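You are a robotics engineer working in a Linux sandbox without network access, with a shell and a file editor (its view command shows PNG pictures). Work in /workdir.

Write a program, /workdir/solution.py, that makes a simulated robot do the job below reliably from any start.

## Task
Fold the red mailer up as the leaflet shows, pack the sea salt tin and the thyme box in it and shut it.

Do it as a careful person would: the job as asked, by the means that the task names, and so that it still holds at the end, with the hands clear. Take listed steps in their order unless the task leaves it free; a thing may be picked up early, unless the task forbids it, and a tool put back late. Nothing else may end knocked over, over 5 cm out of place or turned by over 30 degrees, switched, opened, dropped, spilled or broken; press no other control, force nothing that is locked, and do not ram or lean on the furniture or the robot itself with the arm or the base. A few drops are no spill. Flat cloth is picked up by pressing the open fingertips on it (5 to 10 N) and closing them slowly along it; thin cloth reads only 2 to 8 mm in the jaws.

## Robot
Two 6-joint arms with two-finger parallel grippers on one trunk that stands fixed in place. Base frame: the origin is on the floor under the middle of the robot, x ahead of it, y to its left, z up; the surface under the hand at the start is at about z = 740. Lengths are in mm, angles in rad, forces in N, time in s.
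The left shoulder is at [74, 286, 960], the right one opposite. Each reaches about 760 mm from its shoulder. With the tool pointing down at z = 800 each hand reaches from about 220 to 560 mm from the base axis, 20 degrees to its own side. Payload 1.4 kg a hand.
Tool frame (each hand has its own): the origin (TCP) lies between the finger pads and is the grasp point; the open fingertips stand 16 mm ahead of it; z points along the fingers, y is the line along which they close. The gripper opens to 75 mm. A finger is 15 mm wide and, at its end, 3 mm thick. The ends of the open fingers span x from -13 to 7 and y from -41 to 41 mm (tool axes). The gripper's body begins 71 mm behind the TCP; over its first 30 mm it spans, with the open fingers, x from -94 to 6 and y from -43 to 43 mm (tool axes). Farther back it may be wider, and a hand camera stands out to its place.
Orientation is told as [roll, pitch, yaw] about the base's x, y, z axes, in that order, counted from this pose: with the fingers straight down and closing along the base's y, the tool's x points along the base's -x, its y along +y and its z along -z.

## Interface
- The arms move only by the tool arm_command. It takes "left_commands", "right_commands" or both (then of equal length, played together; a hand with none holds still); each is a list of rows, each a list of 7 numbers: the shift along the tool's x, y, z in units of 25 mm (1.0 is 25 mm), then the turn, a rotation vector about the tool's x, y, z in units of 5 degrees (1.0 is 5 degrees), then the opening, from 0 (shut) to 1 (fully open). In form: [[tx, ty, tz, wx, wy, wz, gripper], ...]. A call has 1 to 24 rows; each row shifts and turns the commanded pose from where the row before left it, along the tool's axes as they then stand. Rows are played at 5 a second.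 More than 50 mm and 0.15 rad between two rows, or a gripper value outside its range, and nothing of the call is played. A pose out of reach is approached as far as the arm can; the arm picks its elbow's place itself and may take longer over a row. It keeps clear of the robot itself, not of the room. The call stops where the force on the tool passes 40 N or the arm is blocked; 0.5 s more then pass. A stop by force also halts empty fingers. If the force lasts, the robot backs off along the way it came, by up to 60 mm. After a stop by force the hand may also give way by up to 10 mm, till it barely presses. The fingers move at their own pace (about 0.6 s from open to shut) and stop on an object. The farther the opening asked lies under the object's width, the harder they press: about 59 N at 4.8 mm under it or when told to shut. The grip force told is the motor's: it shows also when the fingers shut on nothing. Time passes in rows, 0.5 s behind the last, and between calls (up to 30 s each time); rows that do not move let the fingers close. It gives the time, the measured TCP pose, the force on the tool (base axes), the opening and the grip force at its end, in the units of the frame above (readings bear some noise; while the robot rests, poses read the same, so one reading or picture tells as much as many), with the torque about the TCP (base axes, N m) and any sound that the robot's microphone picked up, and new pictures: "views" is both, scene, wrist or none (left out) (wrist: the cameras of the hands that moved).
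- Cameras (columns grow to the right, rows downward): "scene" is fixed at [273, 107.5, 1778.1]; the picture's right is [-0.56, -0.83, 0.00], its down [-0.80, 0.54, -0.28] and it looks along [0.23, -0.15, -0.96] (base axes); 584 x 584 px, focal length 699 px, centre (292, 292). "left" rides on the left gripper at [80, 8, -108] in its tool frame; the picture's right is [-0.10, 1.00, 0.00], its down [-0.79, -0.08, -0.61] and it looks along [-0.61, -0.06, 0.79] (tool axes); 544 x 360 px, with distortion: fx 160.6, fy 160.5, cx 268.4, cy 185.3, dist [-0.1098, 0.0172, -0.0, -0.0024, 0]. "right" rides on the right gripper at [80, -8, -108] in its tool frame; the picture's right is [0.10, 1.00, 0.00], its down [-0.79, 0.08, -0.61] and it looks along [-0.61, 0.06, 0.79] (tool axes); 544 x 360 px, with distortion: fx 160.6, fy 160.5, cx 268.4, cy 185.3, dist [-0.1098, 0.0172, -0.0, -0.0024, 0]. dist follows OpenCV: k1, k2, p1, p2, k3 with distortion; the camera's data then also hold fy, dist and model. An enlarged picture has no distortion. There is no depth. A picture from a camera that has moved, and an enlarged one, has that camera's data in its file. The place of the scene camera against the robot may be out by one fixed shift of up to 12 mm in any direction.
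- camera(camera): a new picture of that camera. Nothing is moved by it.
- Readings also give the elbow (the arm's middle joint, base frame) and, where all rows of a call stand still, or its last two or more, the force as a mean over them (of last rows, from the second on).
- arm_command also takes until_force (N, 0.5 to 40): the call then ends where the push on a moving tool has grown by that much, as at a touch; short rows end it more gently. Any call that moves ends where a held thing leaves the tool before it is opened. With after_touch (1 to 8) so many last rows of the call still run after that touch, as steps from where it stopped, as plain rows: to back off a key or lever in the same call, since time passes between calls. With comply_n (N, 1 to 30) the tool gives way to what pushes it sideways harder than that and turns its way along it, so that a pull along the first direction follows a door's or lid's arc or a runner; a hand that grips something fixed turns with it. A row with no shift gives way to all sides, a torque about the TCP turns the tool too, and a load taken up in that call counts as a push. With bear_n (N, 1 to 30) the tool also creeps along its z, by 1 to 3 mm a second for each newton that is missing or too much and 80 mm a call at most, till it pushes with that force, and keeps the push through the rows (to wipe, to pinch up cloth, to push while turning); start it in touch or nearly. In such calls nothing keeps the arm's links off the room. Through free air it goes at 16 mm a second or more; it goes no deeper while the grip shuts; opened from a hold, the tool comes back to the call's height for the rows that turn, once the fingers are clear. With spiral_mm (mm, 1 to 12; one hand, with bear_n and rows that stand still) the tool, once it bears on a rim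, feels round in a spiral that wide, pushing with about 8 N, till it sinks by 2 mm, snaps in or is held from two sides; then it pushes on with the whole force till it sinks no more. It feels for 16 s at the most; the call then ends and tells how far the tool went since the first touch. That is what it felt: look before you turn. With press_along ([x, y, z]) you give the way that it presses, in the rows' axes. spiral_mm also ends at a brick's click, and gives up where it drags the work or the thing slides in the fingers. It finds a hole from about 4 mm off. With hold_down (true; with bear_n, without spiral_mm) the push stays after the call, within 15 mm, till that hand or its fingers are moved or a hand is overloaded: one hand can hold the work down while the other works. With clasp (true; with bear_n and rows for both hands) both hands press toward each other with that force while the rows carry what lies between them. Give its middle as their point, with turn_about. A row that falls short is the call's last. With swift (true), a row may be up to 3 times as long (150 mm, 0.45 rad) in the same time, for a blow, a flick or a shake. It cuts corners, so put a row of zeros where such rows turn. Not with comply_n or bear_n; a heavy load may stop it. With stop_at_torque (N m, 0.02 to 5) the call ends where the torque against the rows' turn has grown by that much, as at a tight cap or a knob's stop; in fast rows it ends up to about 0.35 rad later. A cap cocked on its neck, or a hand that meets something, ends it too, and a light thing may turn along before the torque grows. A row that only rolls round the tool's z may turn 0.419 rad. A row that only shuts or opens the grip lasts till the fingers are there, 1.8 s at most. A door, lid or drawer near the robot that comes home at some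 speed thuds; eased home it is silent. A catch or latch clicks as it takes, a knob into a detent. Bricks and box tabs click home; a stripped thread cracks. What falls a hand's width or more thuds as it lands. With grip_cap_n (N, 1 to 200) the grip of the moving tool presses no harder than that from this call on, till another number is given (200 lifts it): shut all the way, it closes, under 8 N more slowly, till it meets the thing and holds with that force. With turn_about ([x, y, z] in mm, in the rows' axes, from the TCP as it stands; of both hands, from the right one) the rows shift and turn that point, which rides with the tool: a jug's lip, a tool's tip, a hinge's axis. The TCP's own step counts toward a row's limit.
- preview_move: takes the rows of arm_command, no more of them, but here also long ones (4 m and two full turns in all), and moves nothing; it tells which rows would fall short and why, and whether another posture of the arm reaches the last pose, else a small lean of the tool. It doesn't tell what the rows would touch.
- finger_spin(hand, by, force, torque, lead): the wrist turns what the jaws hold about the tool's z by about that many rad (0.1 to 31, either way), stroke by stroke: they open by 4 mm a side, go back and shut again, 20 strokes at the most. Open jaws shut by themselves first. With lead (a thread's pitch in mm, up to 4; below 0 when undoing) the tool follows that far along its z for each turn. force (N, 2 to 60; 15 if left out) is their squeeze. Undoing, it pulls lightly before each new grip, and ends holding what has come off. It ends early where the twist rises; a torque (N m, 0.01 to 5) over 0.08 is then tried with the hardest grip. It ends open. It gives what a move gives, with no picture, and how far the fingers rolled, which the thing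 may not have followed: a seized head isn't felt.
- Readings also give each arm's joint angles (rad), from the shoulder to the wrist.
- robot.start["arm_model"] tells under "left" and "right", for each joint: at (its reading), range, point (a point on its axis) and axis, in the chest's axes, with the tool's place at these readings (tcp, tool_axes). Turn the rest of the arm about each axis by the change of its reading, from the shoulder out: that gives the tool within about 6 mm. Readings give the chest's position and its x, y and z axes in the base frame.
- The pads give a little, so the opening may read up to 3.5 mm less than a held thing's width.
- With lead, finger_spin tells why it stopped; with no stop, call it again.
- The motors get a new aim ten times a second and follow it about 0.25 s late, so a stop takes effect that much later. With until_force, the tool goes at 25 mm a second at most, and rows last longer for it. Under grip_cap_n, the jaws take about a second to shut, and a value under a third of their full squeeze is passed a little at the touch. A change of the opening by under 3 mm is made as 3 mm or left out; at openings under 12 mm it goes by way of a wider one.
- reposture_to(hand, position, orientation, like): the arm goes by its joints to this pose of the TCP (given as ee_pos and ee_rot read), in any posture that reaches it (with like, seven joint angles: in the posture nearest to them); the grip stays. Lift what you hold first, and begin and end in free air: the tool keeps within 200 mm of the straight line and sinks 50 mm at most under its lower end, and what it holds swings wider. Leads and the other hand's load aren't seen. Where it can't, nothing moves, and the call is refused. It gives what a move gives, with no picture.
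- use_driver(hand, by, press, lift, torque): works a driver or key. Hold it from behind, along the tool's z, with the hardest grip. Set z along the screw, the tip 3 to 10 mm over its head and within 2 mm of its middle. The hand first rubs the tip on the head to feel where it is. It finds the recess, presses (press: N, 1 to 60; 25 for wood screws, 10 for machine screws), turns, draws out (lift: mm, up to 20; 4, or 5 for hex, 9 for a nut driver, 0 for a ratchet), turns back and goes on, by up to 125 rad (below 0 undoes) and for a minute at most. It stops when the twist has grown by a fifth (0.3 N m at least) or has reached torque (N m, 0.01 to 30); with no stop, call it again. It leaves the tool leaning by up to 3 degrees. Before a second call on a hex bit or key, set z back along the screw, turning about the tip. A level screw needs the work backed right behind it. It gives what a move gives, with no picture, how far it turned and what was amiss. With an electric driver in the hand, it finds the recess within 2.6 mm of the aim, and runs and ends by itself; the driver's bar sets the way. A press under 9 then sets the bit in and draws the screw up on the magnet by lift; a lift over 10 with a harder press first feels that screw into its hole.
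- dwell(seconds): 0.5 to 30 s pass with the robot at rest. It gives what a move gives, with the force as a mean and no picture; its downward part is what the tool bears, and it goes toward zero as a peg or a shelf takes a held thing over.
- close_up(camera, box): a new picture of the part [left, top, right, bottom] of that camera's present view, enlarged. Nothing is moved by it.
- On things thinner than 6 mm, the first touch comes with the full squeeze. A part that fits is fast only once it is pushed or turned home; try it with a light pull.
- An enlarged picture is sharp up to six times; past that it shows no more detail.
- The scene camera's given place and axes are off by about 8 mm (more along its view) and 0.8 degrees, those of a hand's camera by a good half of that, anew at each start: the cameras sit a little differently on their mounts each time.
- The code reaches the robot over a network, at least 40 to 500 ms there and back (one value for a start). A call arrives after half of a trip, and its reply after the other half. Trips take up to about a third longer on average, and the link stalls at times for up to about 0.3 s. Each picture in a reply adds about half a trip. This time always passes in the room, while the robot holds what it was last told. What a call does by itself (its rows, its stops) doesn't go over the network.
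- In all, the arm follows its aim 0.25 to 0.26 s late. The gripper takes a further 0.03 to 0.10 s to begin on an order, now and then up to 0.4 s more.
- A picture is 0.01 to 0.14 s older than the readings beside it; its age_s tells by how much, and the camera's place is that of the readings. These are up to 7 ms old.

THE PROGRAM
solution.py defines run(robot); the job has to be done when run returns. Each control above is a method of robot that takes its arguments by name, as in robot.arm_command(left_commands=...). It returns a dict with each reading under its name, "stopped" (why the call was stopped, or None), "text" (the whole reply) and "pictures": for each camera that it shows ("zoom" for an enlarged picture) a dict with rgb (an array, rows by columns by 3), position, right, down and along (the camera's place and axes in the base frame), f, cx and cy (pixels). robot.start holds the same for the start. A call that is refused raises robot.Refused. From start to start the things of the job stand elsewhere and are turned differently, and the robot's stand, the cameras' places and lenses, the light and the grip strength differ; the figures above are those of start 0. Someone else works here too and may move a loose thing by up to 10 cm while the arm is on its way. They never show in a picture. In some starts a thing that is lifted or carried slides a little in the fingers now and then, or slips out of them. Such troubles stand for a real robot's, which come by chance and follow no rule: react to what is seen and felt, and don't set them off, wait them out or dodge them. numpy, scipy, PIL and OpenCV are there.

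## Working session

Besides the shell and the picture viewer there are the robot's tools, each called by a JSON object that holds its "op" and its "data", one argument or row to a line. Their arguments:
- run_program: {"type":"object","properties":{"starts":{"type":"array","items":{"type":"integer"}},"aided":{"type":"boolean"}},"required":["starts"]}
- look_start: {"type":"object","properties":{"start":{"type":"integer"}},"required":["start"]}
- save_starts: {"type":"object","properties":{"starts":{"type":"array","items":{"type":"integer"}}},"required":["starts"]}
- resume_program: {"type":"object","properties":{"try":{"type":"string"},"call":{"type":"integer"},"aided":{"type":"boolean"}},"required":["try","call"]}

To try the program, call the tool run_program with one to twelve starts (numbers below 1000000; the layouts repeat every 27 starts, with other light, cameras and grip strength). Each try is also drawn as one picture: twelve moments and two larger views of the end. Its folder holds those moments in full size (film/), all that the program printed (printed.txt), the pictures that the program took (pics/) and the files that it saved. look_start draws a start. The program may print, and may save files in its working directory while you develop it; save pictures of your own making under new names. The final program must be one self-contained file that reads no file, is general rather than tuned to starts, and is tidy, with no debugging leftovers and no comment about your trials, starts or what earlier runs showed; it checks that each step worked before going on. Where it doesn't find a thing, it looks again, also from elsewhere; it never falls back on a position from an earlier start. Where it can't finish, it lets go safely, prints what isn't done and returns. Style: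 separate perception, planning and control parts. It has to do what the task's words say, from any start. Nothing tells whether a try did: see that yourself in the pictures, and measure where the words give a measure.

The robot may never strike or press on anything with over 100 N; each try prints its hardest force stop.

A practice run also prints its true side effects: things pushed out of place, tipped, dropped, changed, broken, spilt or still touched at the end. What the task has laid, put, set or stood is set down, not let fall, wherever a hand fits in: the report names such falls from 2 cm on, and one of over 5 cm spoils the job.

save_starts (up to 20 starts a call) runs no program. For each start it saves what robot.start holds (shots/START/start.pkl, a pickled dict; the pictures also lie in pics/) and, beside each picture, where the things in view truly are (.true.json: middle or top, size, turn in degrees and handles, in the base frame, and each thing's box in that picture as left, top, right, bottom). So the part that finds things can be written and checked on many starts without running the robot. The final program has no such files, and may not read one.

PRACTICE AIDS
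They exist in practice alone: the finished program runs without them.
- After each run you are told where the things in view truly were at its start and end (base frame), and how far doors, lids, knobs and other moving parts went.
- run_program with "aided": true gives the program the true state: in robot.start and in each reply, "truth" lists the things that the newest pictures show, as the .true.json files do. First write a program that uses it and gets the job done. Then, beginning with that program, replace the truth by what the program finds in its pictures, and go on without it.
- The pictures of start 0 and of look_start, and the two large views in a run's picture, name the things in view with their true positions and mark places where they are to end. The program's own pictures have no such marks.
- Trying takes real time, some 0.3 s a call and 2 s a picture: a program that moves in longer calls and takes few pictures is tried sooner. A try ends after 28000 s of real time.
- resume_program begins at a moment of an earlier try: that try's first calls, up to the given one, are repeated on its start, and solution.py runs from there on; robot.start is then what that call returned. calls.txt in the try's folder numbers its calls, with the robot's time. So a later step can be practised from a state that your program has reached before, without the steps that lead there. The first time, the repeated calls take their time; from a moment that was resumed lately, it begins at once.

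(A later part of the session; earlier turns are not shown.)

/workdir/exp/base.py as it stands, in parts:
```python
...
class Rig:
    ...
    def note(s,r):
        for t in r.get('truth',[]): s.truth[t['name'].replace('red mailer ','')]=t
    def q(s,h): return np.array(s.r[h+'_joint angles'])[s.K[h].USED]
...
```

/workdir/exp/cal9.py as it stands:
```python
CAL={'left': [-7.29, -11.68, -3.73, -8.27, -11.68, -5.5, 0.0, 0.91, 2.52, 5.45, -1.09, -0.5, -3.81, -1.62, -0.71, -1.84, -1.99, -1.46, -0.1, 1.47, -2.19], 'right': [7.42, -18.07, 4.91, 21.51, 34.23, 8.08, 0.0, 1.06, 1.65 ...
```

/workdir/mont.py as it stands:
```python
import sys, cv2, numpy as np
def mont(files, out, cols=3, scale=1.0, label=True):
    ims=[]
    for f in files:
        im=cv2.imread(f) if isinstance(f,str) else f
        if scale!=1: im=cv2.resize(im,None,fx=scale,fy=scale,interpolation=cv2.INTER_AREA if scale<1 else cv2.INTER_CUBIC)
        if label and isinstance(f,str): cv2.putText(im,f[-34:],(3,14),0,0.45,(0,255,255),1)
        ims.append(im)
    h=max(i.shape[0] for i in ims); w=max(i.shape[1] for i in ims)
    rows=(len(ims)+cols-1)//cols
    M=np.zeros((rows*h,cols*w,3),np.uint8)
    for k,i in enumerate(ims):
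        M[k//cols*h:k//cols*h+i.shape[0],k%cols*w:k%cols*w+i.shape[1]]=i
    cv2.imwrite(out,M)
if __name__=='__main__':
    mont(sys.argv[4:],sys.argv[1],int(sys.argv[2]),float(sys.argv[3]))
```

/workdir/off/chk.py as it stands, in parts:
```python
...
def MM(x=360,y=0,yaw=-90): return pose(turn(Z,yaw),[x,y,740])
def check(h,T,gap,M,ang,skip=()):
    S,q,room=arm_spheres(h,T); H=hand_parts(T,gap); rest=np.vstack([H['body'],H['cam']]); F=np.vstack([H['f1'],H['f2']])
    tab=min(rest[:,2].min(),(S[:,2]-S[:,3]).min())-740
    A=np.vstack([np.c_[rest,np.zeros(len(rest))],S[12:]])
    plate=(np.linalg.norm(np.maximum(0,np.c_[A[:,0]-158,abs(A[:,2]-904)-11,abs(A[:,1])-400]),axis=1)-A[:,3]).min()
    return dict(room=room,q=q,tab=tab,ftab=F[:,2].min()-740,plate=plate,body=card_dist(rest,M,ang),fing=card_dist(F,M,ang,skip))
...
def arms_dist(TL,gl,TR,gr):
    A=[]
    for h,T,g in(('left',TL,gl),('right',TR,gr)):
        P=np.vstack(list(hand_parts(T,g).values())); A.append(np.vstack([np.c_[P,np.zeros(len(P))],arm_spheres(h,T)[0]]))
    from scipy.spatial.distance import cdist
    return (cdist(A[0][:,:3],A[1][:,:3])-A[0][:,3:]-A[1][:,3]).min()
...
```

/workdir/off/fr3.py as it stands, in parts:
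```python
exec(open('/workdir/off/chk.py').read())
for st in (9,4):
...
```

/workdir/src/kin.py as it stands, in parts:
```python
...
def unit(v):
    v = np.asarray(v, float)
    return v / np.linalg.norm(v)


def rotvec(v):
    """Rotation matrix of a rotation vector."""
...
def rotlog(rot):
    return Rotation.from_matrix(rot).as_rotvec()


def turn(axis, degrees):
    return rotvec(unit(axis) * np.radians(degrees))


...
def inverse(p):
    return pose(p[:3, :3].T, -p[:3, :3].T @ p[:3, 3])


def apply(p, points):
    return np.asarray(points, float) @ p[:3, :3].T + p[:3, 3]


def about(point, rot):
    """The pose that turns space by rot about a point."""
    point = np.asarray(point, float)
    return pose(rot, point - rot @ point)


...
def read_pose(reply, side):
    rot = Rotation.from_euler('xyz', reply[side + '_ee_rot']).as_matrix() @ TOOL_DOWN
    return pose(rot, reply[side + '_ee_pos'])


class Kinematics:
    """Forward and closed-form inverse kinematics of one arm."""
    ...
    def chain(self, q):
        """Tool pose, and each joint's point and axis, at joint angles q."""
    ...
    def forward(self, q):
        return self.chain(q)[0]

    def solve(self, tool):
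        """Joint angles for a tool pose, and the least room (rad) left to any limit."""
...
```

```bash
cd /workdir
cat > src/arm.py <<'E'


# ---------------------------------------------------------------- model of an arm

TIP = np.array([0, 0, 16.0])
STROKE = 75.0
STIFFNESS = np.array([80, 80, 80, 10, 10, 10.0])            # N m per rad
FRICTION = np.array([0.6, 0.4, 0.48, 0.16, 0.16, 0.145])    # N m
FRICTION_SHARE = np.array([0.15, 0.176, 0.176, 0.06, 0.1, 0.1])
DROOP = np.array([0, 0.67, 0.2, 0, 0, 0])                   # mrad per N m of the arm's weight


class ArmModel:
    """Where hand and camera truly are, given the motors' angles: a Gaussian belief over the arm's errors."""

    OFFSET, SAG, PLAY, BASE, MOUNT = slice(0, 6), slice(6, 12), slice(12, 18), slice(18, 21), slice(21, 27)
    MEAN = [0] * 6 + [0, 1, 2, 5, 3, 0] + [-3.8, -2, -1, -1, -1.5, -1.3] + [0] * 9
    SPREAD = [25] * 6 + [0.01, 1, 1.5, 4, 4, 1] + [1] * 6 + [5] * 3 + [6] * 3 + [7] * 3

    def __init__(self, side, start):
        self.kin = Kinematics(start['arm_model'][side], np.array([0, 0, round(start['chest position'][2])]))
        self.errors = np.array(self.MEAN, float)
        self.covariance = np.diag(np.square(self.SPREAD))

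    def torques(self, q, force=(0, 0, 0), at=TIP):
        """Joint torques from the arm's weight, and those that make the tool's point push with a force."""
        tool, points, axes = self.kin.chain(q)
        masses = np.array([0, 1.4, 1.0, 0.45, 0.4, 0.7])
        centres = np.vstack([(points[:4] + points[1:5]) / 2, points[5], apply(tool, [-40, 0, -90])])
        beyond = np.triu(np.tile(masses, (6, 1)))
        moments = (beyond @ centres - beyond.sum(1)[:, None] * points) / 1000
        weight = -9.81 * (moments[:, 1] * axes[:, 0] - moments[:, 0] * axes[:, 1])
        return weight, np.cross(axes, (apply(tool, at) - points) / 1000) @ np.asarray(force, float)

    def bend(self, load, sense, errors):
        return (errors[self.OFFSET] + errors[self.SAG] * load + errors[self.PLAY] * sense) / 1000

    def true_pose(self, motors, sense, force=(0, 0, 0), at=TIP):
        weight, push = self.torques(motors, force, at)
        q = motors + self.bend(weight - push, sense, self.errors)
        return pose(None, self.errors[self.BASE]) @ self.kin.forward(q)

    def joints(self, tool):
        return self.kin.solve(pose(None, -self.errors[self.BASE]) @ tool)

    def order(self, q, sense, force, at):
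        """The motor angles to ask for, so that the links come to rest at q and push with the force."""
        weight, push = self.torques(q, force, at)
        friction = FRICTION + FRICTION_SHARE * np.abs(weight - push)
        return (q - self.bend(weight - push, sense, self.errors) - DROOP * weight / 1000
                + (push + friction * sense) / STIFFNESS)
E
cat > src/ctl.py <<'E'


# ---------------------------------------------------------------- control

class Blocked(Exception):
    """A move was stopped or fell short."""


def blend(a, b, share, at=TIP):
    """A pose between two others; the tool's point goes straight."""
    rot = a[:3, :3] @ rotvec(rotlog(a[:3, :3].T @ b[:3, :3]) * share)
    return pose(rot, apply(a, at) * (1 - share) + apply(b, at) * share - rot @ at)


def steps_between(a, b, length, angle):
    return int(max(np.linalg.norm(a[:3, 3] - b[:3, 3]) / length,
                   np.linalg.norm(rotlog(a[:3, :3].T @ b[:3, :3])) / angle)) + 1


class Arm:
    """Turns true poses and forces of one hand into rows, making up for the joints' friction and softness."""

    def __init__(self, side, start):
        self.side = side
        self.model = ArmModel(side, start)
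        self.rows = []
        self.sense = np.zeros(6)
        self.force, self.at = np.zeros(3), TIP
        self.gap = STROKE
        self.read(start)
        self.restart()

    def read(self, reply):
        self.reading = read_pose(reply, self.side)
        self.motors = self.model.kin.solve(self.reading)[0]
        self.width = reply[self.side + '_finger_gap']
        self.felt = np.array(reply[self.side + '_wrist_force'])

    def restart(self):
        """Go on from the measured pose, as the robot does after a stop."""
        self.command = self.reading
        self.sense, self.trim, self.force = np.zeros(6), np.zeros(6), np.zeros(3)
        self.aim = self.pose

    @property
    def pose(self):
        return self.model.true_pose(self.motors, self.sense, self.force, self.at)

    def to(self, goal=None, gap=None, force=(0, 0, 0), at=TIP, step=30.0, rows=1):
        """Queue a straight move; gap and force change evenly along it."""
        goal = self.aim if goal is None else goal
        gap = self.gap if gap is None else gap
        force, at = np.asarray(force, float), np.asarray(at, float)
        count = max(rows, steps_between(self.aim, goal, step, 0.11))
        last = self.model.joints(self.aim)[0]
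        for share in np.arange(1, count + 1) / count:
            q = self.model.joints(blend(self.aim, goal, share, at))[0]
            self.sense = np.clip(self.sense + (q - last) * 700, -1, 1)
            self.trim = self.trim * np.exp(-np.abs(q - last).max() / 0.3)
            last = q
            order = self.model.order(q, self.sense, self.force + (force - self.force) * share,
                                     self.at + (at - self.at) * share)
            self.queue(self.model.kin.forward(order + self.trim), self.gap + (gap - self.gap) * share)
        self.aim, self.gap, self.force, self.at = goal, gap, force, at
        return self

    def queue(self, command, gap):
        first = self.command
        count = steps_between(first, command, 47, 0.145)
        for k in range(1, count + 1):
            following = blend(first, command, k / count)
            change = inverse(self.command) @ following
            self.rows.append([*(change[:3, 3] / 25).tolist(), *(np.degrees(rotlog(change[:3, :3])) / 5).tolist(),
                              float(np.clip(gap / STROKE, 0, 1))])
            self.command = following

    def miss(self):
        """How far the tool's working point is from its aim."""
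        return apply(self.pose, self.at) - apply(self.aim, self.at)

    def correct(self, gain=0.8):
        """Queue a row that takes up what the joints lack of the aim."""
        q = self.model.joints(self.aim)[0]
        lack = q - self.model.joints(self.pose)[0]
        turning = (lack * self.sense < 0.7 * np.abs(lack)) & (np.abs(lack) > 0.004)
        self.sense = np.where(turning, 0.85 * np.sign(lack), self.sense)
        self.trim = self.trim + lack * np.where(turning, 0.4 * gain, gain)
        return self.to(force=self.force, at=self.at)


class Rig:
    """Both arms and the link to the robot."""

    def __init__(self, robot):
        self.robot = robot
        self.arms = {-1: Arm('left', robot.start), 1: Arm('right', robot.start)}
        self.heard = ''

    def play(self, **options):
        """Send the queued rows of both arms together."""
        busy = [arm for arm in self.arms.values() if arm.rows]
        count = max((len(arm.rows) for arm in busy), default=0)
        rows = {arm.side + '_commands': arm.rows + [[0.0] * 6 + arm.rows[-1][6:]] * (count - len(arm.rows))
                for arm in busy}
        for arm in busy:
            arm.rows = []
        for k in range(0, count, 24):
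            reply = self.robot.arm_command(**{name: part[k:k + 24] for name, part in rows.items()}, **options)
            self.take(reply)
            if reply['stopped'] or 'out of reach' in reply['text']:
                for arm in busy:
                    arm.restart()
                raise Blocked(reply['stopped'] or 'a pose was out of reach')

    def take(self, reply):
        self.heard += reply['text']
        for arm in self.arms.values():
            arm.read(reply)

    def settle(self, *arms, within=1.5, tries=4):
        """Play, then correct until the hands are at their aims."""
        self.play()
        for _ in range(tries):
            off = [arm.correct() for arm in arms if np.linalg.norm(arm.miss()) > within]
            if not off:
                break
            self.play()
E
cat > exp/base2.py <<'E'

import pickle
np.set_printoptions(precision=2,suppress=True,linewidth=200)
def tool(tip,z,x,at=(0,0,16)):
    z=unit(z); x=unit(np.array(x,float)-z*(z@np.array(x,float))); R=np.stack([x,np.cross(z,x),z],1)
    return pose(R,np.array(tip,float)-R@np.array(at,float))
class XRig(Rig):
    def __init__(s,robot):
        s0=pickle.load(open('/workdir/shots/9/start.pkl','rb'))
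        robot.start.setdefault('arm_model',s0['arm_model']); s.scene=s0['pictures']['scene']
        resumed='left_ee_pos' not in robot.start or robot.start['clock']>0
        if resumed: robot.start.update(robot.dwell(seconds=.5))
        Rig.__init__(s,robot); s.truth={}; s.note(robot.start); s.n=0
        for a in s.arms.values(): a.model.errors[:21]=CAL[a.side]; a.restart()
        s.L,s.R=s.arms[-1],s.arms[1]; s.states={}
    def restore(s,tr,name):
        st=pickle.load(open(f'/workdir/runs/{tr}/state_{name}.pkl','rb'))
        for k,a in s.arms.items(): a.__dict__.update(st[k])
        s.truth=st['truth']
    def mark(s,name):
        s.play(); r=s.robot.dwell(seconds=.5)
        pickle.dump({k:{n:getattr(a,n) for n in('command','sense','trim','force','at','aim','gap')} for k,a in s.arms.items()}|{'truth':s.truth},open(f'state_{name}.pkl','wb')); print('MARK',name,r['clock'])
    def take(s,r):
        Rig.take(s,r)
        ex=[l for l in r['text'].split('\n') if not l.startswith(('left_','right_','chest','clock','left joints','right joints','stops so'))]
        if ex: print('  >>',ex)
    def note(s,r):
        s.fresh=set()
        for t in r.get('truth',[]): n=t['name'].replace('red mailer ',''); s.truth[n]=t; s.fresh.add(n)
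    def look(s,cam='scene'):
        r=s.robot.camera(camera=cam); s.note(r); return r
    def zoom(s,c,half=200):
        p=s.scene; d=np.array(c)-p['position']; z=d@p['along']
        x=p['cx']+p['f']*(d@p['right'])/z; y=p['cy']+p['f']*(d@p['down'])/z; r=p['f']*half/z
        r=s.robot.close_up(camera='scene',box=[int(x-r),int(y-r),int(x+r),int(y+r)]); s.note(r); return r
    def M(s):
        t=s.truth['red mailer']; return pose(turn(Z,t['yaw']),[*t['centre'][:2],740])
    def angles(s):
        t=s.truth['red mailer']
        return '%s %s t%s '%([int(c) for c in t['centre']],t['yaw'],t['tilt'])+' '.join(''.join(w[0] for w in k.split())+('=' if k in s.fresh else '~')+'%.0f'%t['now'] for k,t in s.truth.items() if abs(t.get('now',0))>0.9)
    def rep(s,t,arm=None,cam=None):
        s.play()
        if cam: s.look(cam)
        else: s.zoom(s.M()[:3,3],230)
        e=''
        if arm: M=s.M(); e='miss %s rot %s gap %.0f F%s'%((M[:3,:3].T@arm.miss()).round(0),np.degrees(M[:3,:3].T@rotlog(arm.pose[:3,:3]@arm.aim[:3,:3].T)).round(),arm.width,(M[:3,:3].T@arm.felt).round())
        print(t,e.replace('.',''),s.angles())
E
cat > exp/e10.py <<'E'
def flip(g,arm,M,hold,out,xdir,lean,length,top=45,press=12,cap=6,log=True):
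    "hold: point on board (u,v); out: direction to the free edge; xdir: tool x dir; lean about out"
    o=np.array([*out,0.]); xd=np.array([*xdir,0.]); ax=np.cross(o,Z)
    z=-Z*np.cos(np.radians(lean))-xd*np.sin(np.radians(lean))
    sy=np.sign(np.cross(z,xd)@o); cx=6 if lean>0 else -4 if lean<0 else 1
    def P(a,gap,h=0):
        at=np.array([cx,-sy*(gap/2+1.5),16]); return M@about([*hold,3+h],turn(ax,a))@tool([*hold,3+h],z,xd,at),at
    G=min(75,length+20)
    T,at=P(-2.3,G,40); mid=np.array([cx,0,16]); arm.to(T,G,at=mid); arm.to(P(-2.3,G,8)[0],at=mid,step=10); g.settle(arm)
    arm.to(P(-2.3,G)[0],at=mid,step=3); arm.to(force=-15*Z,at=mid,rows=3); g.rep('down',arm)
    G2=length+3
    arm.to(P(-2.3,G2+3)[0],G2-3,force=-press*Z,at=P(0,G2+3)[1],rows=3); g.play(grip_cap_n=cap); g.rep('pinch',arm)
    for a in (4,15,30,top):
        T,at=P(a,G2+3); arm.to(T,force=-press*Z,at=at,rows=5); g.rep(a,arm)
    arm.to(P(top,G2+3,25)[0],at=at); arm.to(gap=75); arm.to(P(0,75,80)[0]); g.rep('rel',arm)
def run(robot):
    g=XRig(robot); L,R=g.L,g.R; M=g.M()
    flip(g,R,M,(144,0),(1,0),(0,-1),15,66)
    flip(g,R,g.M(),(40,-47),(0,-1),(1,0),25,60,top=35)
    flip(g,R,g.M(),(71,174),(1,0),(0,-1),30,51,top=40)
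E
cat > mk.sh <<'E'
#!/bin/bash
cd /workdir; cat src/kin.py src/blank.py src/arm.py src/ctl.py exp/cal9.py exp/base2.py "$@" > solution.py; python3 -c "import ast;ast.parse(open('/workdir/solution.py').read())"
E
chmod +x mk.sh; ./mk.sh exp/e10.py
cat > off/dry.py <<'E'
"dry run of solution.py with an ideal robot: prints joint room problems"
import pickle,sys,numpy as np
ns={}; exec(open('/workdir/solution.py').read(),ns)
exec(open('/workdir/off/chk.py').read())
class Fake:
    class Refused(Exception): pass
    def __init__(s):
        s.start=pickle.load(open('/workdir/shots/9/start.pkl','rb')); s.start['truth']=[dict(name='red mailer',centre=[419,-27,741],yaw=-90,tilt=0)]
    def dwell(s,**k): return dict(clock=0)
    def camera(s,**k): return {}
    close_up=camera
A=ns['Arm']; worst={}
oq=A.queue; ot=A.to
def queue(s,c,gap):
    r=s.model.kin.solve(c)[1]; worst['room']=min(worst.get('room',9),r); oq(s,c,gap)
def to(s,goal=None,*a,**k):
    a0=s.aim; ot(s,goal,*a,**k)
    for sh in (.33,.66,1):
        T=ns['blend'](a0,s.aim,sh); c=check(s.side,T,s.gap,MM(),{})
        for n in('tab','plate'): worst[n]=min(worst.get(n,999),c[n])
    if G: worst['arms']=min(worst.get('arms',999),arms_dist(G[0].L.command,G[0].L.gap,G[0].R.command,G[0].R.gap),arms_dist(G[0].L.aim,G[0].L.gap,G[0].R.aim,G[0].R.gap))
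    return s
A.queue=queue; A.to=to; A.pose=property(lambda s:s.aim if hasattr(s,'aim') else s.reading); G=[]
def play(s,**k):
    G[:]=[s]
    for a in s.arms.values(): a.rows=[]
def rep(s,t,*a,**k): G[:]=[s]; print(t,{k:round(float(v),2 if k=='room' else None) for k,v in worst.items()}); worst.clear()
ns['XRig'].play=play; ns['XRig'].rep=rep; ns['XRig'].mark=lambda s,n:0
ns['run'](Fake())
E
python3 off/dry.py
```

```text
down {'room': 0.23, 'tab': 71, 'plate': 95, 'arms': 279}
pinch {'room': 1.0, 'tab': 71, 'plate': 128, 'arms': 278}
4 {'room': 1.03, 'tab': 74, 'plate': 128, 'arms': 257}
15 {'room': 1.07, 'tab': 71, 'plate': 127, 'arms': 220}
30 {'room': 0.9, 'tab': 62, 'plate': 126, 'arms': 172}
45 {'room': 0.67, 'tab': 50, 'plate': 126, 'arms': 136}
rel {'room': 0.51, 'tab': 58, 'plate': 126, 'arms': 116}
down {'room': 0.8, 'tab': 64, 'plate': 97, 'arms': 142}
pinch {'room': 0.82, 'tab': 64, 'plate': 128, 'arms': 166}
4 {'room': 0.86, 'tab': 66, 'plate': 136, 'arms': 164}
15 {'room': 0.93, 'tab': 66, 'plate': 155, 'arms': 159}
30 {'room': 0.6, 'tab': 57, 'plate': 175, 'arms': 164}
35 {'room': 0.48, 'tab': 53, 'plate': 184, 'arms': 172}
rel {'room': 0.31, 'tab': 61, 'plate': 132, 'arms': 132}
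down {'room': 0.95, 'tab': 52, 'plate': 159, 'arms': 234}
pinch {'room': 0.95, 'tab': 52, 'plate': 187, 'arms': 233}
4 {'room': 0.93, 'tab': 54, 'plate': 182, 'arms': 218}
15 {'room': 0.82, 'tab': 54, 'plate': 168, 'arms': 191}
30 {'room': 0.45, 'tab': 50, 'plate': 133, 'arms': 162}
40 {'room': 0.03, 'tab': 44, 'plate': 115, 'arms': 149}
rel {'room': 0.04, 'tab': 52, 'plate': 117, 'arms': 126}
```

{"op": "run_program", "data": {
  "starts": [9],
  "aided": true
}}

```text
start 9: the program crashed; ended at 59 s after 49 calls; force stops 0; side effects: none; picture: runs/018_start9/film.png
truly, at the start (base frame, mm): red mailer middle [419.0, -27.0, 741.0], turned -90.0 degrees; sea salt tin middle [388.0, 271.0, 749.0], turned 149.0 degrees; red mailer inside top [423.0, -27.0, 743.0], turned -90.0 degrees; thyme box middle [570.0, -241.0, 749.0], turned -82.0 degrees; grooved side middle [339.0, -555.0, 764.0], turned 90.0 degrees; red mailer left front ear middle [337.0, 81.0, 741.0], turned to -0.0 degrees (shut 90.0, open 0.0); grooved side middle [410.0, -555.0, 764.0], turned -90.0 degrees; red mailer left inner wall middle [419.0, 159.0, 741.0], turned to 0.0 degrees (shut 90.0, open 0.0); red mailer left wall top middle [419.0, 126.0, 741.0], turned to 0.0 degrees (shut 90.0, open 0.0); red mailer left outer wall middle [419.0, 92.0, 741.0], turned to -0.0 degrees (shut 90.0, open 0.0); red mailer front wall middle [336.0, -27.0, 741.0], turned to 0.0 degrees (shut 90.0, open 0.0); red mailer left back ear middle [501.0, 81.0, 741.0], turned to 0.0 degrees (shut 90.0, open 0.0); carved tile middle [499.0, -540.0, 748.0], turned -96.0 degrees; carved tile middle [499.0, -620.0, 748.0], turned -86.0 degrees; red mailer back wall middle [502.0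, -27.0, 741.0], turned to -0.0 degrees (shut 90.0, open 0.0); red mailer right inner wall middle [419.0, -213.0, 741.0], turned to 0.0 degrees (shut 90.0, open 0.0)
truly, at the end (base frame, mm): red mailer middle [413.0, -30.0, 742.0], turned -91.0 degrees; sea salt tin middle [388.0, 271.0, 749.0], turned 149.0 degrees; red mailer inside top [417.0, -30.0, 743.0], turned -91.0 degrees; thyme box middle [570.0, -241.0, 749.0], turned -82.0 degrees; red mailer right lid wing middle [575.0, -133.0, 742.0], turned to 0.0 degrees (shut 90.0, open 0.0); red mailer lid middle [577.0, -33.0, 742.0], turned to 0.0 degrees (shut 90.0, open 0.0); red mailer right back ear middle [492.0, -140.0, 742.0], turned to 0.0 degrees (shut 90.0, open 0.0); red mailer tuck flap middle [655.0, -35.0, 742.0], turned to 0.0 degrees (shut 90.0, open 0.0); red mailer back wall middle [496.0, -32.0, 742.0], turned to -0.0 degrees (shut 90.0, open 0.0); red mailer right outer wall middle [410.0, -149.0, 742.0], turned to -0.0 degrees (shut 90.0, open 0.0); red mailer left lid wing middle [579.0, 66.0, 742.0], turned to 0.0 degrees (shut 90.0, open 0.0); red mailer right wall top middle [409.0, -183.0, 742.0], turned to 0.2 degrees (shut 90.0, open 0.0); red mailer right inner wall middle [409.0, -216.0, 742.0], turned to -0.0 degrees (shut 90.0, open 0.0); red mailer left back ear middle [497.0, 76.0, 742.0], turned to 0.0 degrees (shut 90.0, open 0.0); red mailer right front ear middle [329.0, -136.0, 742.0], turned to 0.0 degrees (shut 90.0, open 0.0); leaflet middle [817.0, 23.0, 873.0], turned -86.0 degrees
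truly, parts that move: red mailer left front ear turns from 90 (shut) to 0 (open) degrees: -0 at the start, -0 to -0 on the way, 0 at the end; red mailer left inner wall turns from 90 (shut) to 0 (open) degrees: 0 at the start, 0 to 0 on the way, -0 at the end; red mailer left wall top turns from 90 (shut) to 0 (open) degrees: 0 at the start, 0 to 0 on the way, -0 at the end; red mailer left outer wall turns from 90 (shut) to 0 (open) degrees: -0 at the start, -0 to -0 on the way, 0 at the end; red mailer front wall turns from 90 (shut) to 0 (open) degrees: 0 at the start, 0 to 6.7 on the way, 0 at the end; red mailer left back ear turns from 90 (shut) to 0 (open) degrees: 0 at the start, 0 to 0 on the way, 0 at the end; red mailer back wall turns from 90 (shut) to 0 (open) degrees: -0 at the start, -0 to -0 on the way, -0 at the end; red mailer right inner wall turns from 90 (shut) to 0 (open) degrees: 0 at the start, 0 to 0 on the way, -0 at the end
  1 -0] rot [ 0 -0  0] gap 67 F[ 2  0 12] [419, -30, 742] -90.0 t0 
4 miss [ 4  0 -0] rot [ 0 -1 -0] gap 66 F[ 4 -5 11] [419, -30, 742] -90.0 t0 
15 miss [ 3  0 -1] rot [-0 -0 -0] gap 66 F[ 4 -5 11] [419, -30, 742] -90.0 t0 
30 miss [ 2 -0 -2] rot [-0 -0 -0] gap 66 F[ 6 -4 12] [419, -30, 742] -90.0 t0 
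45 miss [ 2 -0 -2] rot [-0  1 -0] gap 66 F[ 8 -6 11] [419, -30, 742] -90.0 t0 
rel miss [ 4 -1  1] rot [ 0 -1 -1] gap 75 F[-2  7 -0] [419, -29, 742] -90.0 t0 
down miss [-4  1  2] rot [0 1 0] gap 75 F[-0  4 17] [419, -29, 742] -90.0 t0 
pinch miss [-2 -4  1] rot [-0  0  0] gap 61 F[ 0 -5 14] [415, -30, 742] -90.0 t0 
4 miss [-2 -3 -0] rot [-0  1  0] gap 61 F[ 1 -6 13] [415, -30, 741] -90.0 t0 fw=7
15 miss [-1 -2 -0] rot [-0  0  0] gap 60 F[ 1 -5 12] [415, -30, 741] -90.0 t0 
30 miss [-1 -2 -2] rot [-0 -0 -0] gap 60 F[ 1 -7 12] [415, -30, 741] -90.0 t0 
35 miss [-0 -3 -2] rot [-0  0  0] gap 60 F[ 1 -9 12] [415, -30, 741] -90.0 t0 
rel miss [ 1 -6  1] rot [-1 -0  0] gap 75 F[-3  5  1] [415, -30, 742] -90.0 t0 
down miss [0 2 2] rot [ 0  1 -0] gap 72 F[-2  2 16] [415, -30, 742] -90.0 t0 
pinch miss [ 8  0 -0] rot [-0 -1 -1] gap 57 F[ 5 -6 13] [416, -31, 742] -91.0 t0 
4 miss [ 6 -0 -0] rot [-0 -1 -0] gap 51 F[ 4 -8 12] [416, -31, 742] -91.0 t0 
15 miss [ 5 -0 -1] rot [-0 -0 -0] gap 51 F[ 7 -7 11] [416, -31, 742] -91.0 t0 
30 miss [ 4  0 -1] rot [-0 -0 -0] gap 51 F[ 8 -9 12] [416, -31, 742] -91.0 t0 
40 miss [-6 14 12] rot [ 5  2 -1] gap 51 F[ 2 -0 13] [416, -31, 742] -91.0 t0 
  >> ["right hand out of reach, approached as far as the arm can: row 3 (row 3: the arm can't take that pose from this posture; short by 12.0 mm and 0.017 rad)"]
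Traceback (most recent call last):
  File "solution.py", line 439, in run
    flip(g,R,g.M(),(71,174),(1,0),(0,-1),30,51,top=40)
    ~~~~^^^^^^^^^^^^^^^^^^^^^^^^^^^^^^^^^^^^^^^^^^^^^^
  File "solution.py", line 434, in flip
    arm.to(P(top,G2+3,25)[0],at=at); arm.to(gap=75); arm.to(P(0,75,80)[0]); g.rep('rel',arm)
                                                                            ~~~~~^^^^^^^^^^^
  File "solution.py", line 414, in rep
    s.play()
    ~~~~~~^^
  File "solution.py", line 357, in play
    raise Blocked(reply['stopped'] or 'a pose was out of reach')
<run_path>.Blocked: a pose was out of reach
```

```bash
cd /workdir; cat >> exp/base2.py <<'E'
def hzoom(g,arm,P,half=40):
    s=1 if arm.side=='left' else -1
    C=arm.pose@pose(np.array([[-s*.0975,.9952,0],[-.787,-s*.077,-.612],[-.609,-s*.060,.791]]).T,[80,8*s,-108])
    c=apply(inverse(C),P); x,y=c[:2]/c[2]; r=x*x+y*y; k=1-.1098*r+.0172*r*r; x=268.4+160.6*x*k; y=185.3+160.5*y*k; h=max(20,160*half/c[2])
    r=g.robot.close_up(camera=arm.side,box=[int(max(0,x-1.5*h)),int(max(0,y-h)),int(min(544,x+1.5*h)),int(min(360,y+h))]); g.note(r); return r
E
cat > exp/e10.py <<'E'
def flip(g,arm,M,hold,out,xdir,lean,length,top=45,press=18,cap=4,a0=-2.3,pics=False):
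    o=np.array([*out,0.]); xd=np.array([*xdir,0.]); ax=np.cross(o,Z)
    z=-Z*np.cos(np.radians(lean))-xd*np.sin(np.radians(lean))
    sy=np.sign(np.cross(z,xd)@o); cx=6 if lean>0 else -4 if lean<0 else 1
    def P(a,gap,h=0):
        at=np.array([cx,-sy*(gap/2+1.5),16]); return M@about([*hold,3+h],turn(ax,a))@tool([*hold,3+h],z,xd,at),at
    def rep(t):
        g.rep(t,arm)
        if pics: hzoom(g,arm,apply(arm.pose,[0,0,10]),42)
    G=min(75,length+20)
    T,at=P(a0,G,40); mid=np.array([cx,0,16]); arm.to(T,G,at=mid); arm.to(P(a0,G,8)[0],at=mid,step=10); g.settle(arm)
    arm.to(P(a0,G)[0],at=mid,step=3); arm.to(force=-15*Z,at=mid,rows=3); rep('down')
    G2=length+3
    arm.to(P(a0,G2+3)[0],G2-14,force=-press*Z,at=P(0,G2+3)[1],rows=3); g.play(grip_cap_n=cap); rep('pinch')
    for a in (2,6,15,top):
        T,at=P(a,G2+3); arm.to(T,force=-press*Z,at=at,rows=5); rep(a)
    arm.to(P(top,G2+3,25)[0],at=at); arm.to(gap=75); arm.to(P(0,75,80)[0]); g.rep('rel',arm)
def run(robot):
    g=XRig(robot); L,R=g.L,g.R; M=g.M()
    flip(g,R,M,(144,0),(1,0),(0,-1),0,66,pics=True)
    flip(g,R,g.M(),(40,-47),(0,-1),(1,0),0,60,top=25,pics=True)
E
./mk.sh exp/e10.py; python3 off/dry.py | tail -3
```

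```text
15 {'room': 0.65, 'tab': 72, 'plate': 157, 'arms': 81}
25 {'room': 0.46, 'tab': 66, 'plate': 165, 'arms': 90}
rel {'room': 0.23, 'tab': 75, 'plate': 132, 'arms': 56}
```

{"op": "run_program", "data": {
  "starts": [9],
  "aided": true
}}

```text
start 9: the program ran to its end; ended at 46 s after 48 calls; force stops 0; side effects: none; picture: runs/019_start9/film.png
truly, at the start (base frame, mm): red mailer middle [419.0, -27.0, 741.0], turned -90.0 degrees; sea salt tin middle [388.0, 271.0, 749.0], turned 149.0 degrees; red mailer inside top [423.0, -27.0, 743.0], turned -90.0 degrees; thyme box middle [570.0, -241.0, 749.0], turned -82.0 degrees; grooved side middle [339.0, -555.0, 764.0], turned 90.0 degrees; red mailer left front ear middle [337.0, 81.0, 741.0], turned to -0.0 degrees (shut 90.0, open 0.0); grooved side middle [410.0, -555.0, 764.0], turned -90.0 degrees; red mailer left inner wall middle [419.0, 159.0, 741.0], turned to 0.0 degrees (shut 90.0, open 0.0); red mailer left wall top middle [419.0, 126.0, 741.0], turned to 0.0 degrees (shut 90.0, open 0.0); red mailer left outer wall middle [419.0, 92.0, 741.0], turned to -0.0 degrees (shut 90.0, open 0.0); red mailer front wall middle [336.0, -27.0, 741.0], turned to 0.0 degrees (shut 90.0, open 0.0); red mailer left back ear middle [501.0, 81.0, 741.0], turned to 0.0 degrees (shut 90.0, open 0.0); carved tile middle [499.0, -540.0, 748.0], turned -96.0 degrees; carved tile middle [499.0, -620.0, 748.0], turned -86.0 degrees; red mailer back wall middle [502.0, -27.0, 741.0], turned to -0.0 degrees (shut 90.0, open 0.0); red mailer right inner wall middle [419.0, -213.0, 741.0], turned to 0.0 degrees (shut 90.0, open 0.0)
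truly, at the end (base frame, mm): red mailer middle [417.0, -29.0, 742.0], turned -90.0 degrees; sea salt tin middle [388.0, 271.0, 749.0], turned 149.0 degrees; red mailer inside top [421.0, -29.0, 743.0], turned -90.0 degrees; thyme box middle [570.0, -241.0, 749.0], turned -82.0 degrees; red mailer front wall middle [334.0, -29.0, 742.0], turned to 0.0 degrees (shut 90.0, open 0.0); red mailer right front ear middle [334.0, -137.0, 742.0], turned to 0.0 degrees (shut 90.0, open 0.0); red mailer right outer wall middle [416.0, -148.0, 742.0], turned to 0.0 degrees (shut 90.0, open 0.0); red mailer right wall top middle [416.0, -182.0, 742.0], turned to 0.4 degrees (shut 90.0, open 0.0); red mailer left front ear middle [336.0, 79.0, 742.0], turned to 0.0 degrees (shut 90.0, open 0.0); red mailer right inner wall middle [415.0, -216.0, 742.0], turned to -0.3 degrees (shut 90.0, open 0.0); red mailer back wall middle [500.0, -30.0, 742.0], turned to -0.0 degrees (shut 90.0, open 0.0); red mailer right back ear middle [497.0, -138.0, 742.0], turned to 0.0 degrees (shut 90.0, open 0.0); red mailer left outer wall middle [417.0, 90.0, 742.0], turned to 0.0 degrees (shut 90.0, open 0.0); red mailer left wall top middle [418.0, 123.0, 742.0], turned to -0.0 degrees (shut 90.0, open 0.0); red mailer left back ear middle [499.0, 78.0, 742.0], turned to 0.0 degrees (shut 90.0, open 0.0); red mailer left inner wall middle [418.0, 157.0, 742.0], turned to -0.0 degrees (shut 90.0, open 0.0)
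truly, parts that move: red mailer left front ear turns from 90 (shut) to 0 (open) degrees: -0 at the start, -0 to -0 on the way, 0 at the end; red mailer left inner wall turns from 90 (shut) to 0 (open) degrees: 0 at the start, 0 to 0 on the way, -0 at the end; red mailer left wall top turns from 90 (shut) to 0 (open) degrees: 0 at the start, 0 to 0 on the way, -0 at the end; red mailer left outer wall turns from 90 (shut) to 0 (open) degrees: -0 at the start, -0 to -0 on the way, 0 at the end; red mailer front wall turns from 90 (shut) to 0 (open) degrees: 0 at the start, 0 to 8.2 on the way, 0 at the end; red mailer left back ear turns from 90 (shut) to 0 (open) degrees: 0 at the start, 0 to 0 on the way, 0 at the end; red mailer back wall turns from 90 (shut) to 0 (open) degrees: -0 at the start, -0 to -0 on the way, -0 at the end; red mailer right inner wall turns from 90 (shut) to 0 (open) degrees: 0 at the start, -0.3 to 0 on the way, -0.3 at the end
down miss [-0  3  0] rot [ 0  0 -0] gap 75 F[-1  2 15] [419, -27, 741] -90.0 t0 
pinch miss [ 3  3 -0] rot [ 1 -0 -0] gap 72 F[ 2  1 16] [419, -27, 742] -90.0 t0 
2 miss [-2  3 -1] rot [ 1  0 -0] gap 60 F[ 2 -4 16] [420, -30, 742] -90.0 t0 
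6 miss [-4  3 -1] rot [ 1  1 -0] gap 54 F[ 2 -6 16] [420, -30, 741] -90.0 t0 
15 miss [-4  3 -2] rot [ 1  1 -0] gap 54 F[ 2 -5 15] [420, -30, 741] -90.0 t0 
45 miss [-3  2 -5] rot [ 1  1 -0] gap 55 F[ 7 -7 17] [420, -30, 741] -90.0 t0 
rel miss [5 2 1] rot [ 0 -1 -1] gap 75 F[-2 10  0] [420, -30, 742] -90.0 t0 
down miss [-4  1  1] rot [ 0  1 -0] gap 75 F[ 0  0 16] [420, -30, 742] -90.0 t0 
pinch miss [-4 -1  1] rot [-1  1 -0] gap 63 F[ 2 -4 17] [418, -30, 742] -90.0 t0 
2 miss [-4 -1  1] rot [-0  1  0] gap 63 F[ 1 -5 18] [418, -30, 741] -90.0 t0 fw=4
6 miss [-4 -1  1] rot [-0  1  0] gap 63 F[ 2 -6 17] [418, -30, 741] -90.0 t0 fw=8
15 miss [-4  4 -1] rot [1 1 1] gap 49 F[ 2 -5 18] [417, -29, 741] -90.0 t0 
25 miss [-3  4 -3] rot [1 2 0] gap 49 F[ 3 -6 16] [417, -29, 741] -90.0 t0 
rel miss [ 2 -6  3] rot [-1  0  1] gap 75 F[-5  6 -1] [417, -29, 742] -90.0 t0
```

```bash
cd /workdir; F=$(python3 -c "
import glob,cv2
f=[x for x in sorted(glob.glob('runs/019_start9/pics/*zoom.png')) if cv2.imread(x).shape[0]!=584]
print(' '.join(f[i] for i in (0,1,2,7,9,10)))"); python3 mont.py pics/m.png 2 1 $F
```

```text
(no output)
```

View /workdir/pics/m.png

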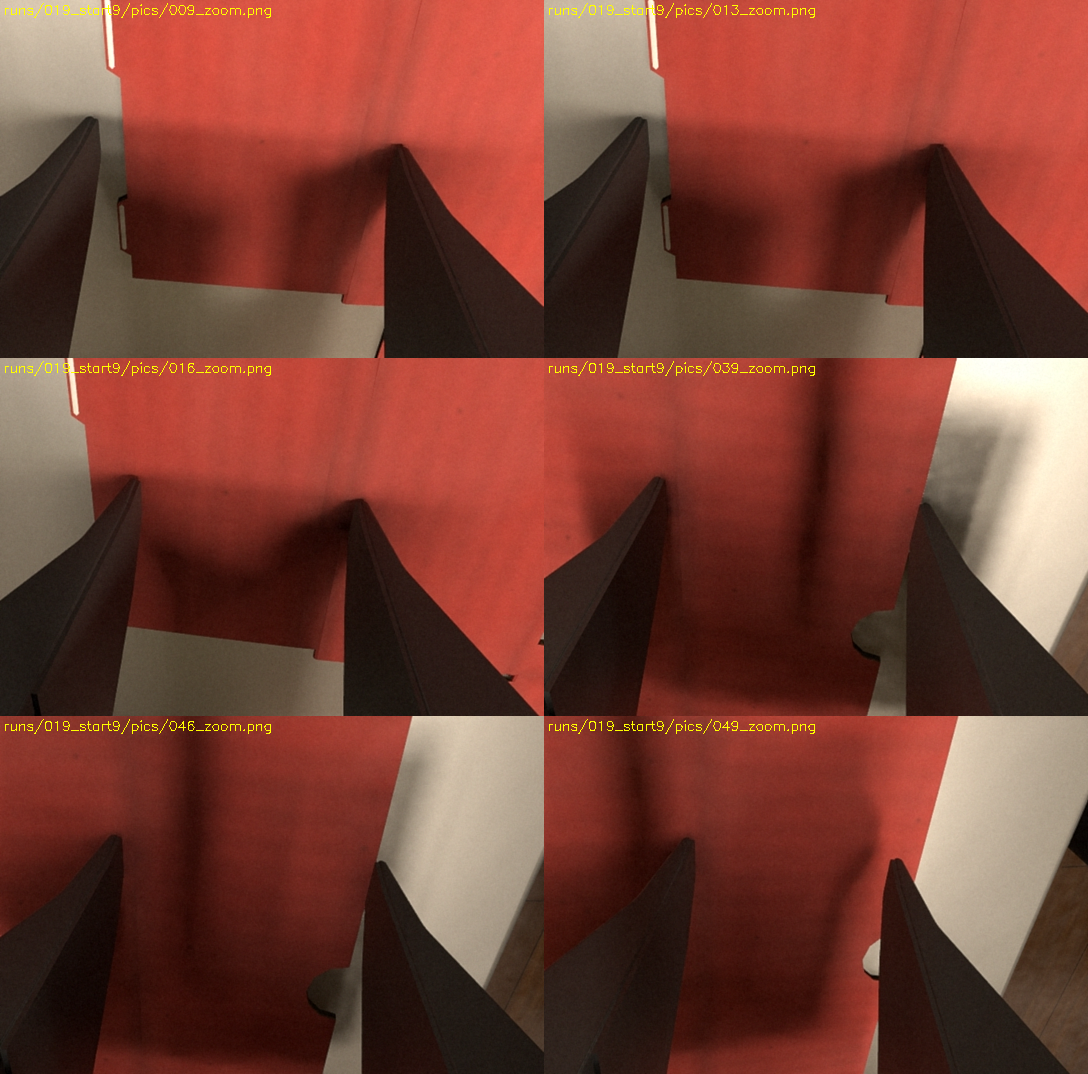

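```bash
cd /workdir; cat > exp/e10.py <<'E'
def flip(g,arm,M,hold,out,xdir,lean,length,tops=(12,25,45),press=25,cap=12,a0=-2.0,pics=False):
    o=np.array([*out,0.]); xd=np.array([*xdir,0.]); ax=np.cross(o,Z)
    z=-Z*np.cos(np.radians(lean))-xd*np.sin(np.radians(lean))
    sy=np.sign(np.cross(z,xd)@o); cx=6 if lean>0 else -4 if lean<0 else 1
    def P(a,gap,h=0):
        at=np.array([cx,-sy*(gap/2+1.5),16]); return M@about([*hold,3+h],turn(ax,a))@tool([*hold,3+h],z,xd,at),at
    def rep(t):
        g.rep(t,arm)
        if pics: hzoom(g,arm,apply(arm.pose,[0,0,10]),42)
    G=min(75,length+20)
    T,at=P(a0,G,40); mid=np.array([cx,0,16]); arm.to(T,G,at=mid); arm.to(P(a0,G,8)[0],at=mid,step=10); g.settle(arm)
    arm.to(P(a0,G)[0],at=mid,step=3); arm.to(force=-15*Z,at=mid,rows=3); g.play()
    G2=length+3
    arm.gap=G2-14; arm.to(P(a0,G2+3)[0],force=-press*Z,at=P(0,G2+3)[1],rows=5); g.play(grip_cap_n=cap); rep('pinch cap %d'%cap)
    for a in tops:
        T,at=P(a,G2+3); arm.to(T,force=-press*Z,at=at,rows=3); rep(a)
    arm.to(P(a,G2+3,25)[0],at=at); arm.to(gap=75); arm.to(P(0,75,80)[0]); g.rep('rel',arm)
def run(robot):
    g=XRig(robot); L,R=g.L,g.R; M=g.M()
    L.to(tool([350,330,900],-Z,-X))
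    flip(g,R,M,(144,0),(1,0),(0,-1),0,66)
    flip(g,R,g.M(),(40,-47),(0,-1),(1,0),0,60,tops=(12,28),cap=18)
    flip(g,R,g.M(),(71,174),(1,0),(0,-1),30,51,tops=(12,28),cap=12)
    R.to(tool([350,-330,900],-Z,-X)); g.play()
    flip(g,L,g.M(),(-144,0),(-1,0),(0,-1),15,66,cap=18)
E
./mk.sh exp/e10.py; python3 off/dry.py | grep -E "rel|28"
```

```text
45 {'room': 0.48, 'tab': 51, 'plate': 157, 'arms': 281}
rel {'room': 0.1, 'tab': 60, 'plate': 158, 'arms': 277}
28 {'room': 0.47, 'tab': 64, 'plate': 158, 'arms': 228}
rel {'room': 0.15, 'tab': 73, 'plate': 132, 'arms': 221}
28 {'room': 0.57, 'tab': 50, 'plate': 141, 'arms': 278}
rel {'room': 0.43, 'tab': 59, 'plate': 142, 'arms': 273}
rel {'room': 0.21, 'tab': 58, 'plate': 126, 'arms': 209}
```

{"op": "run_program", "data": {
  "starts": [9],
  "aided": true
}}

```text
start 9: the program ran to its end; ended at 72 s after 51 calls; force stops 0; side effects: none; picture: runs/020_start9/film.png
truly, at the start (base frame, mm): red mailer middle [419.0, -27.0, 741.0], turned -90.0 degrees; sea salt tin middle [388.0, 271.0, 749.0], turned 149.0 degrees; red mailer inside top [423.0, -27.0, 743.0], turned -90.0 degrees; thyme box middle [570.0, -241.0, 749.0], turned -82.0 degrees; grooved side middle [339.0, -555.0, 764.0], turned 90.0 degrees; red mailer left front ear middle [337.0, 81.0, 741.0], turned to -0.0 degrees (shut 90.0, open 0.0); grooved side middle [410.0, -555.0, 764.0], turned -90.0 degrees; red mailer left inner wall middle [419.0, 159.0, 741.0], turned to 0.0 degrees (shut 90.0, open 0.0); red mailer left wall top middle [419.0, 126.0, 741.0], turned to 0.0 degrees (shut 90.0, open 0.0); red mailer left outer wall middle [419.0, 92.0, 741.0], turned to -0.0 degrees (shut 90.0, open 0.0); red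 mailer front wall middle [336.0, -27.0, 741.0], turned to 0.0 degrees (shut 90.0, open 0.0); red mailer left back ear middle [501.0, 81.0, 741.0], turned to 0.0 degrees (shut 90.0, open 0.0); carved tile middle [499.0, -540.0, 748.0], turned -96.0 degrees; carved tile middle [499.0, -620.0, 748.0], turned -86.0 degrees; red mailer back wall middle [502.0, -27.0, 741.0], turned to -0.0 degrees (shut 90.0, open 0.0); red mailer right inner wall middle [419.0, -213.0, 741.0], turned to 0.0 degrees (shut 90.0, open 0.0)
truly, at the end (base frame, mm): red mailer middle [409.0, -28.0, 742.0], turned -93.0 degrees; sea salt tin middle [388.0, 271.0, 749.0], turned 149.0 degrees; red mailer inside top [413.0, -28.0, 743.0], turned -93.0 degrees; thyme box middle [570.0, -241.0, 749.0], turned -82.0 degrees; red mailer left inner wall middle [417.0, 156.0, 753.0], turned to 21.0 degrees (shut 90.0, open 0.0); red mailer left wall top middle [416.0, 125.0, 742.0], turned to 1.1 degrees (shut 90.0, open 0.0); red mailer left outer wall middle [414.0, 91.0, 742.0], turned to 0.0 degrees (shut 90.0, open 0.0); red mailer left back ear middle [495.0, 76.0, 742.0], turned to 0.0 degrees (shut 90.0, open 0.0); red mailer left front ear middle [333.0, 84.0, 747.0], turned to 0.0 degrees (shut 90.0, open 0.0); red mailer left lid wing middle [578.0, 64.0, 742.0], turned to 0.0 degrees (shut 90.0, open 0.0); red mailer right inner wall middle [400.0, -211.0, 753.0], turned to 22.4 degrees (shut 90.0, open 0.0); red mailer back wall middle [492.0, -32.0, 742.0], turned to 0.1 degrees (shut 90.0, open 0.0); red mailer front wall middle [327.0, -24.0, 747.0], turned to 10.5 degrees (shut 90.0, open 0.0); red mailer right wall top middle [401.0, -180.0, 742.0], turned to 0.4 degrees (shut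 90.0, open 0.0); red mailer right outer wall middle [403.0, -147.0, 742.0], turned to 0.0 degrees (shut 90.0, open 0.0); red mailer right front ear middle [323.0, -132.0, 747.0], turned to 0.0 degrees (shut 90.0, open 0.0)
truly, parts that move: red mailer left front ear turns from 90 (shut) to 0 (open) degrees: -0 at the start, -0 to -0 on the way, 0 at the end; red mailer left inner wall turns from 90 (shut) to 0 (open) degrees: 0 at the start, -0.1 to 50.1 on the way, 21 at the end; red mailer left wall top turns from 90 (shut) to 0 (open) degrees: 0 at the start, -0.2 to 7.5 on the way, 1.1 at the end; red mailer left outer wall turns from 90 (shut) to 0 (open) degrees: -0 at the start, -0.1 to -0 on the way, 0 at the end; red mailer front wall turns from 90 (shut) to 0 (open) degrees: 0 at the start, 0 to 30.6 on the way, 10.5 at the end; red mailer left back ear turns from 90 (shut) to 0 (open) degrees: 0 at the start, 0 to 0 on the way, 0 at the end; red mailer back wall turns from 90 (shut) to 0 (open) degrees: -0 at the start, -0 to 0.1 on the way, 0.1 at the end; red mailer right inner wall turns from 90 (shut) to 0 (open) degrees: 0 at the start, -0.1 to 50.1 on the way, 22.4 at the end
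pinch cap 12 miss [ 0  5 -0] rot [ 1 -0 -0] gap 68 F[ 0 -1 24] [419, -29, 742] -90.0 t0 
12 miss [-1  4 -0] rot [ 1  1 -0] gap 68 F[ 3 -3 23] [419, -29, 742] -90.0 t0 riw=8 rwt=7
25 miss [-2  4 -0] rot [ 1  1 -0] gap 67 F[ 4 -4 27] [419, -28, 741] -90.0 t0 riw=17 rwt=13
45 miss [ 0  3 -4] rot [ 0 -0 -0] gap 59 F[ 2 -1 23] [419, -27, 742] -90.0 t0 riw=50 rwt=1
rel miss [3 0 1] rot [ 0 -1 -1] gap 75 F[-2 10  0] [420, -22, 742] -91.0 t0 riw=22
pinch cap 18 miss [-4 -1  2] rot [0 0 1] gap 62 F[ 1 -4 23] [418, -22, 742] -91.0 t0 riw=22
12 miss [-3 -1  1] rot [1 1 1] gap 61 F[ 3 -5 24] [418, -22, 741] -91.0 t0 fw=15 riw=22
28 miss [-2 -3 -1] rot [-0  0  1] gap 57 F[ 4 -8 24] [418, -22, 741] -91.0 t0 fw=31 riw=22
rel miss [ 0 -4  2] rot [-1  0  0] gap 75 F[-6  5  1] [420, -22, 742] -91.0 t0 fw=10 riw=22
pinch cap 12 miss [0 2 0] rot [-0 -0 -0] gap 55 F[ 1 -3 24] [420, -24, 742] -91.0 t0 fw~10 riw=22
12 miss [-1  1  0] rot [ 0 -0 -0] gap 52 F[ 4 -4 24] [420, -24, 742] -91.0 t0 fw~10 riw=22 rlw=16
28 miss [-2  2  0] rot [ 1  1 -0] gap 52 F[ 5 -3 23] [420, -24, 742] -91.0 t0 fw~10 riw=22 rlw=32
rel miss [7 2 4] rot [ 0 -1 -1] gap 75 F[-5 12  0] [408, -25, 742] -93.0 t0 fw~10 riw=22 rlw=8
pinch cap 18 miss [-2  1 -1] rot [0 1 0] gap 69 F[-2  0 24] [408, -23, 742] -93.0 t0 fw=10 riw=22 rlw~8
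12 miss [-2  1 -1] rot [0 1 0] gap 65 F[-1  1 22] [408, -23, 742] -93.0 t0 liw=9 lwt=8 fw=10 riw=22 rlw~8
25 miss [-1  1 -2] rot [ 1 -0  0] gap 61 F[-4 -1 23] [408, -23, 742] -93.0 t0 liw=27 lwt=3 fw=10 riw=22 rlw~8
45 miss [-4 -2 -3] rot [-0  1  1] gap 49 F[-4 -1 22] [408, -26, 741] -93.0 t0 liw=24 fw=10 riw=22 rlw~8
rel miss [-5  1  2] rot [0 1 1] gap 75 F[2 7 0] [409, -28, 742] -93.0 t0 liw=21 lwt=1 fw=10 riw=22 rlw~8
```

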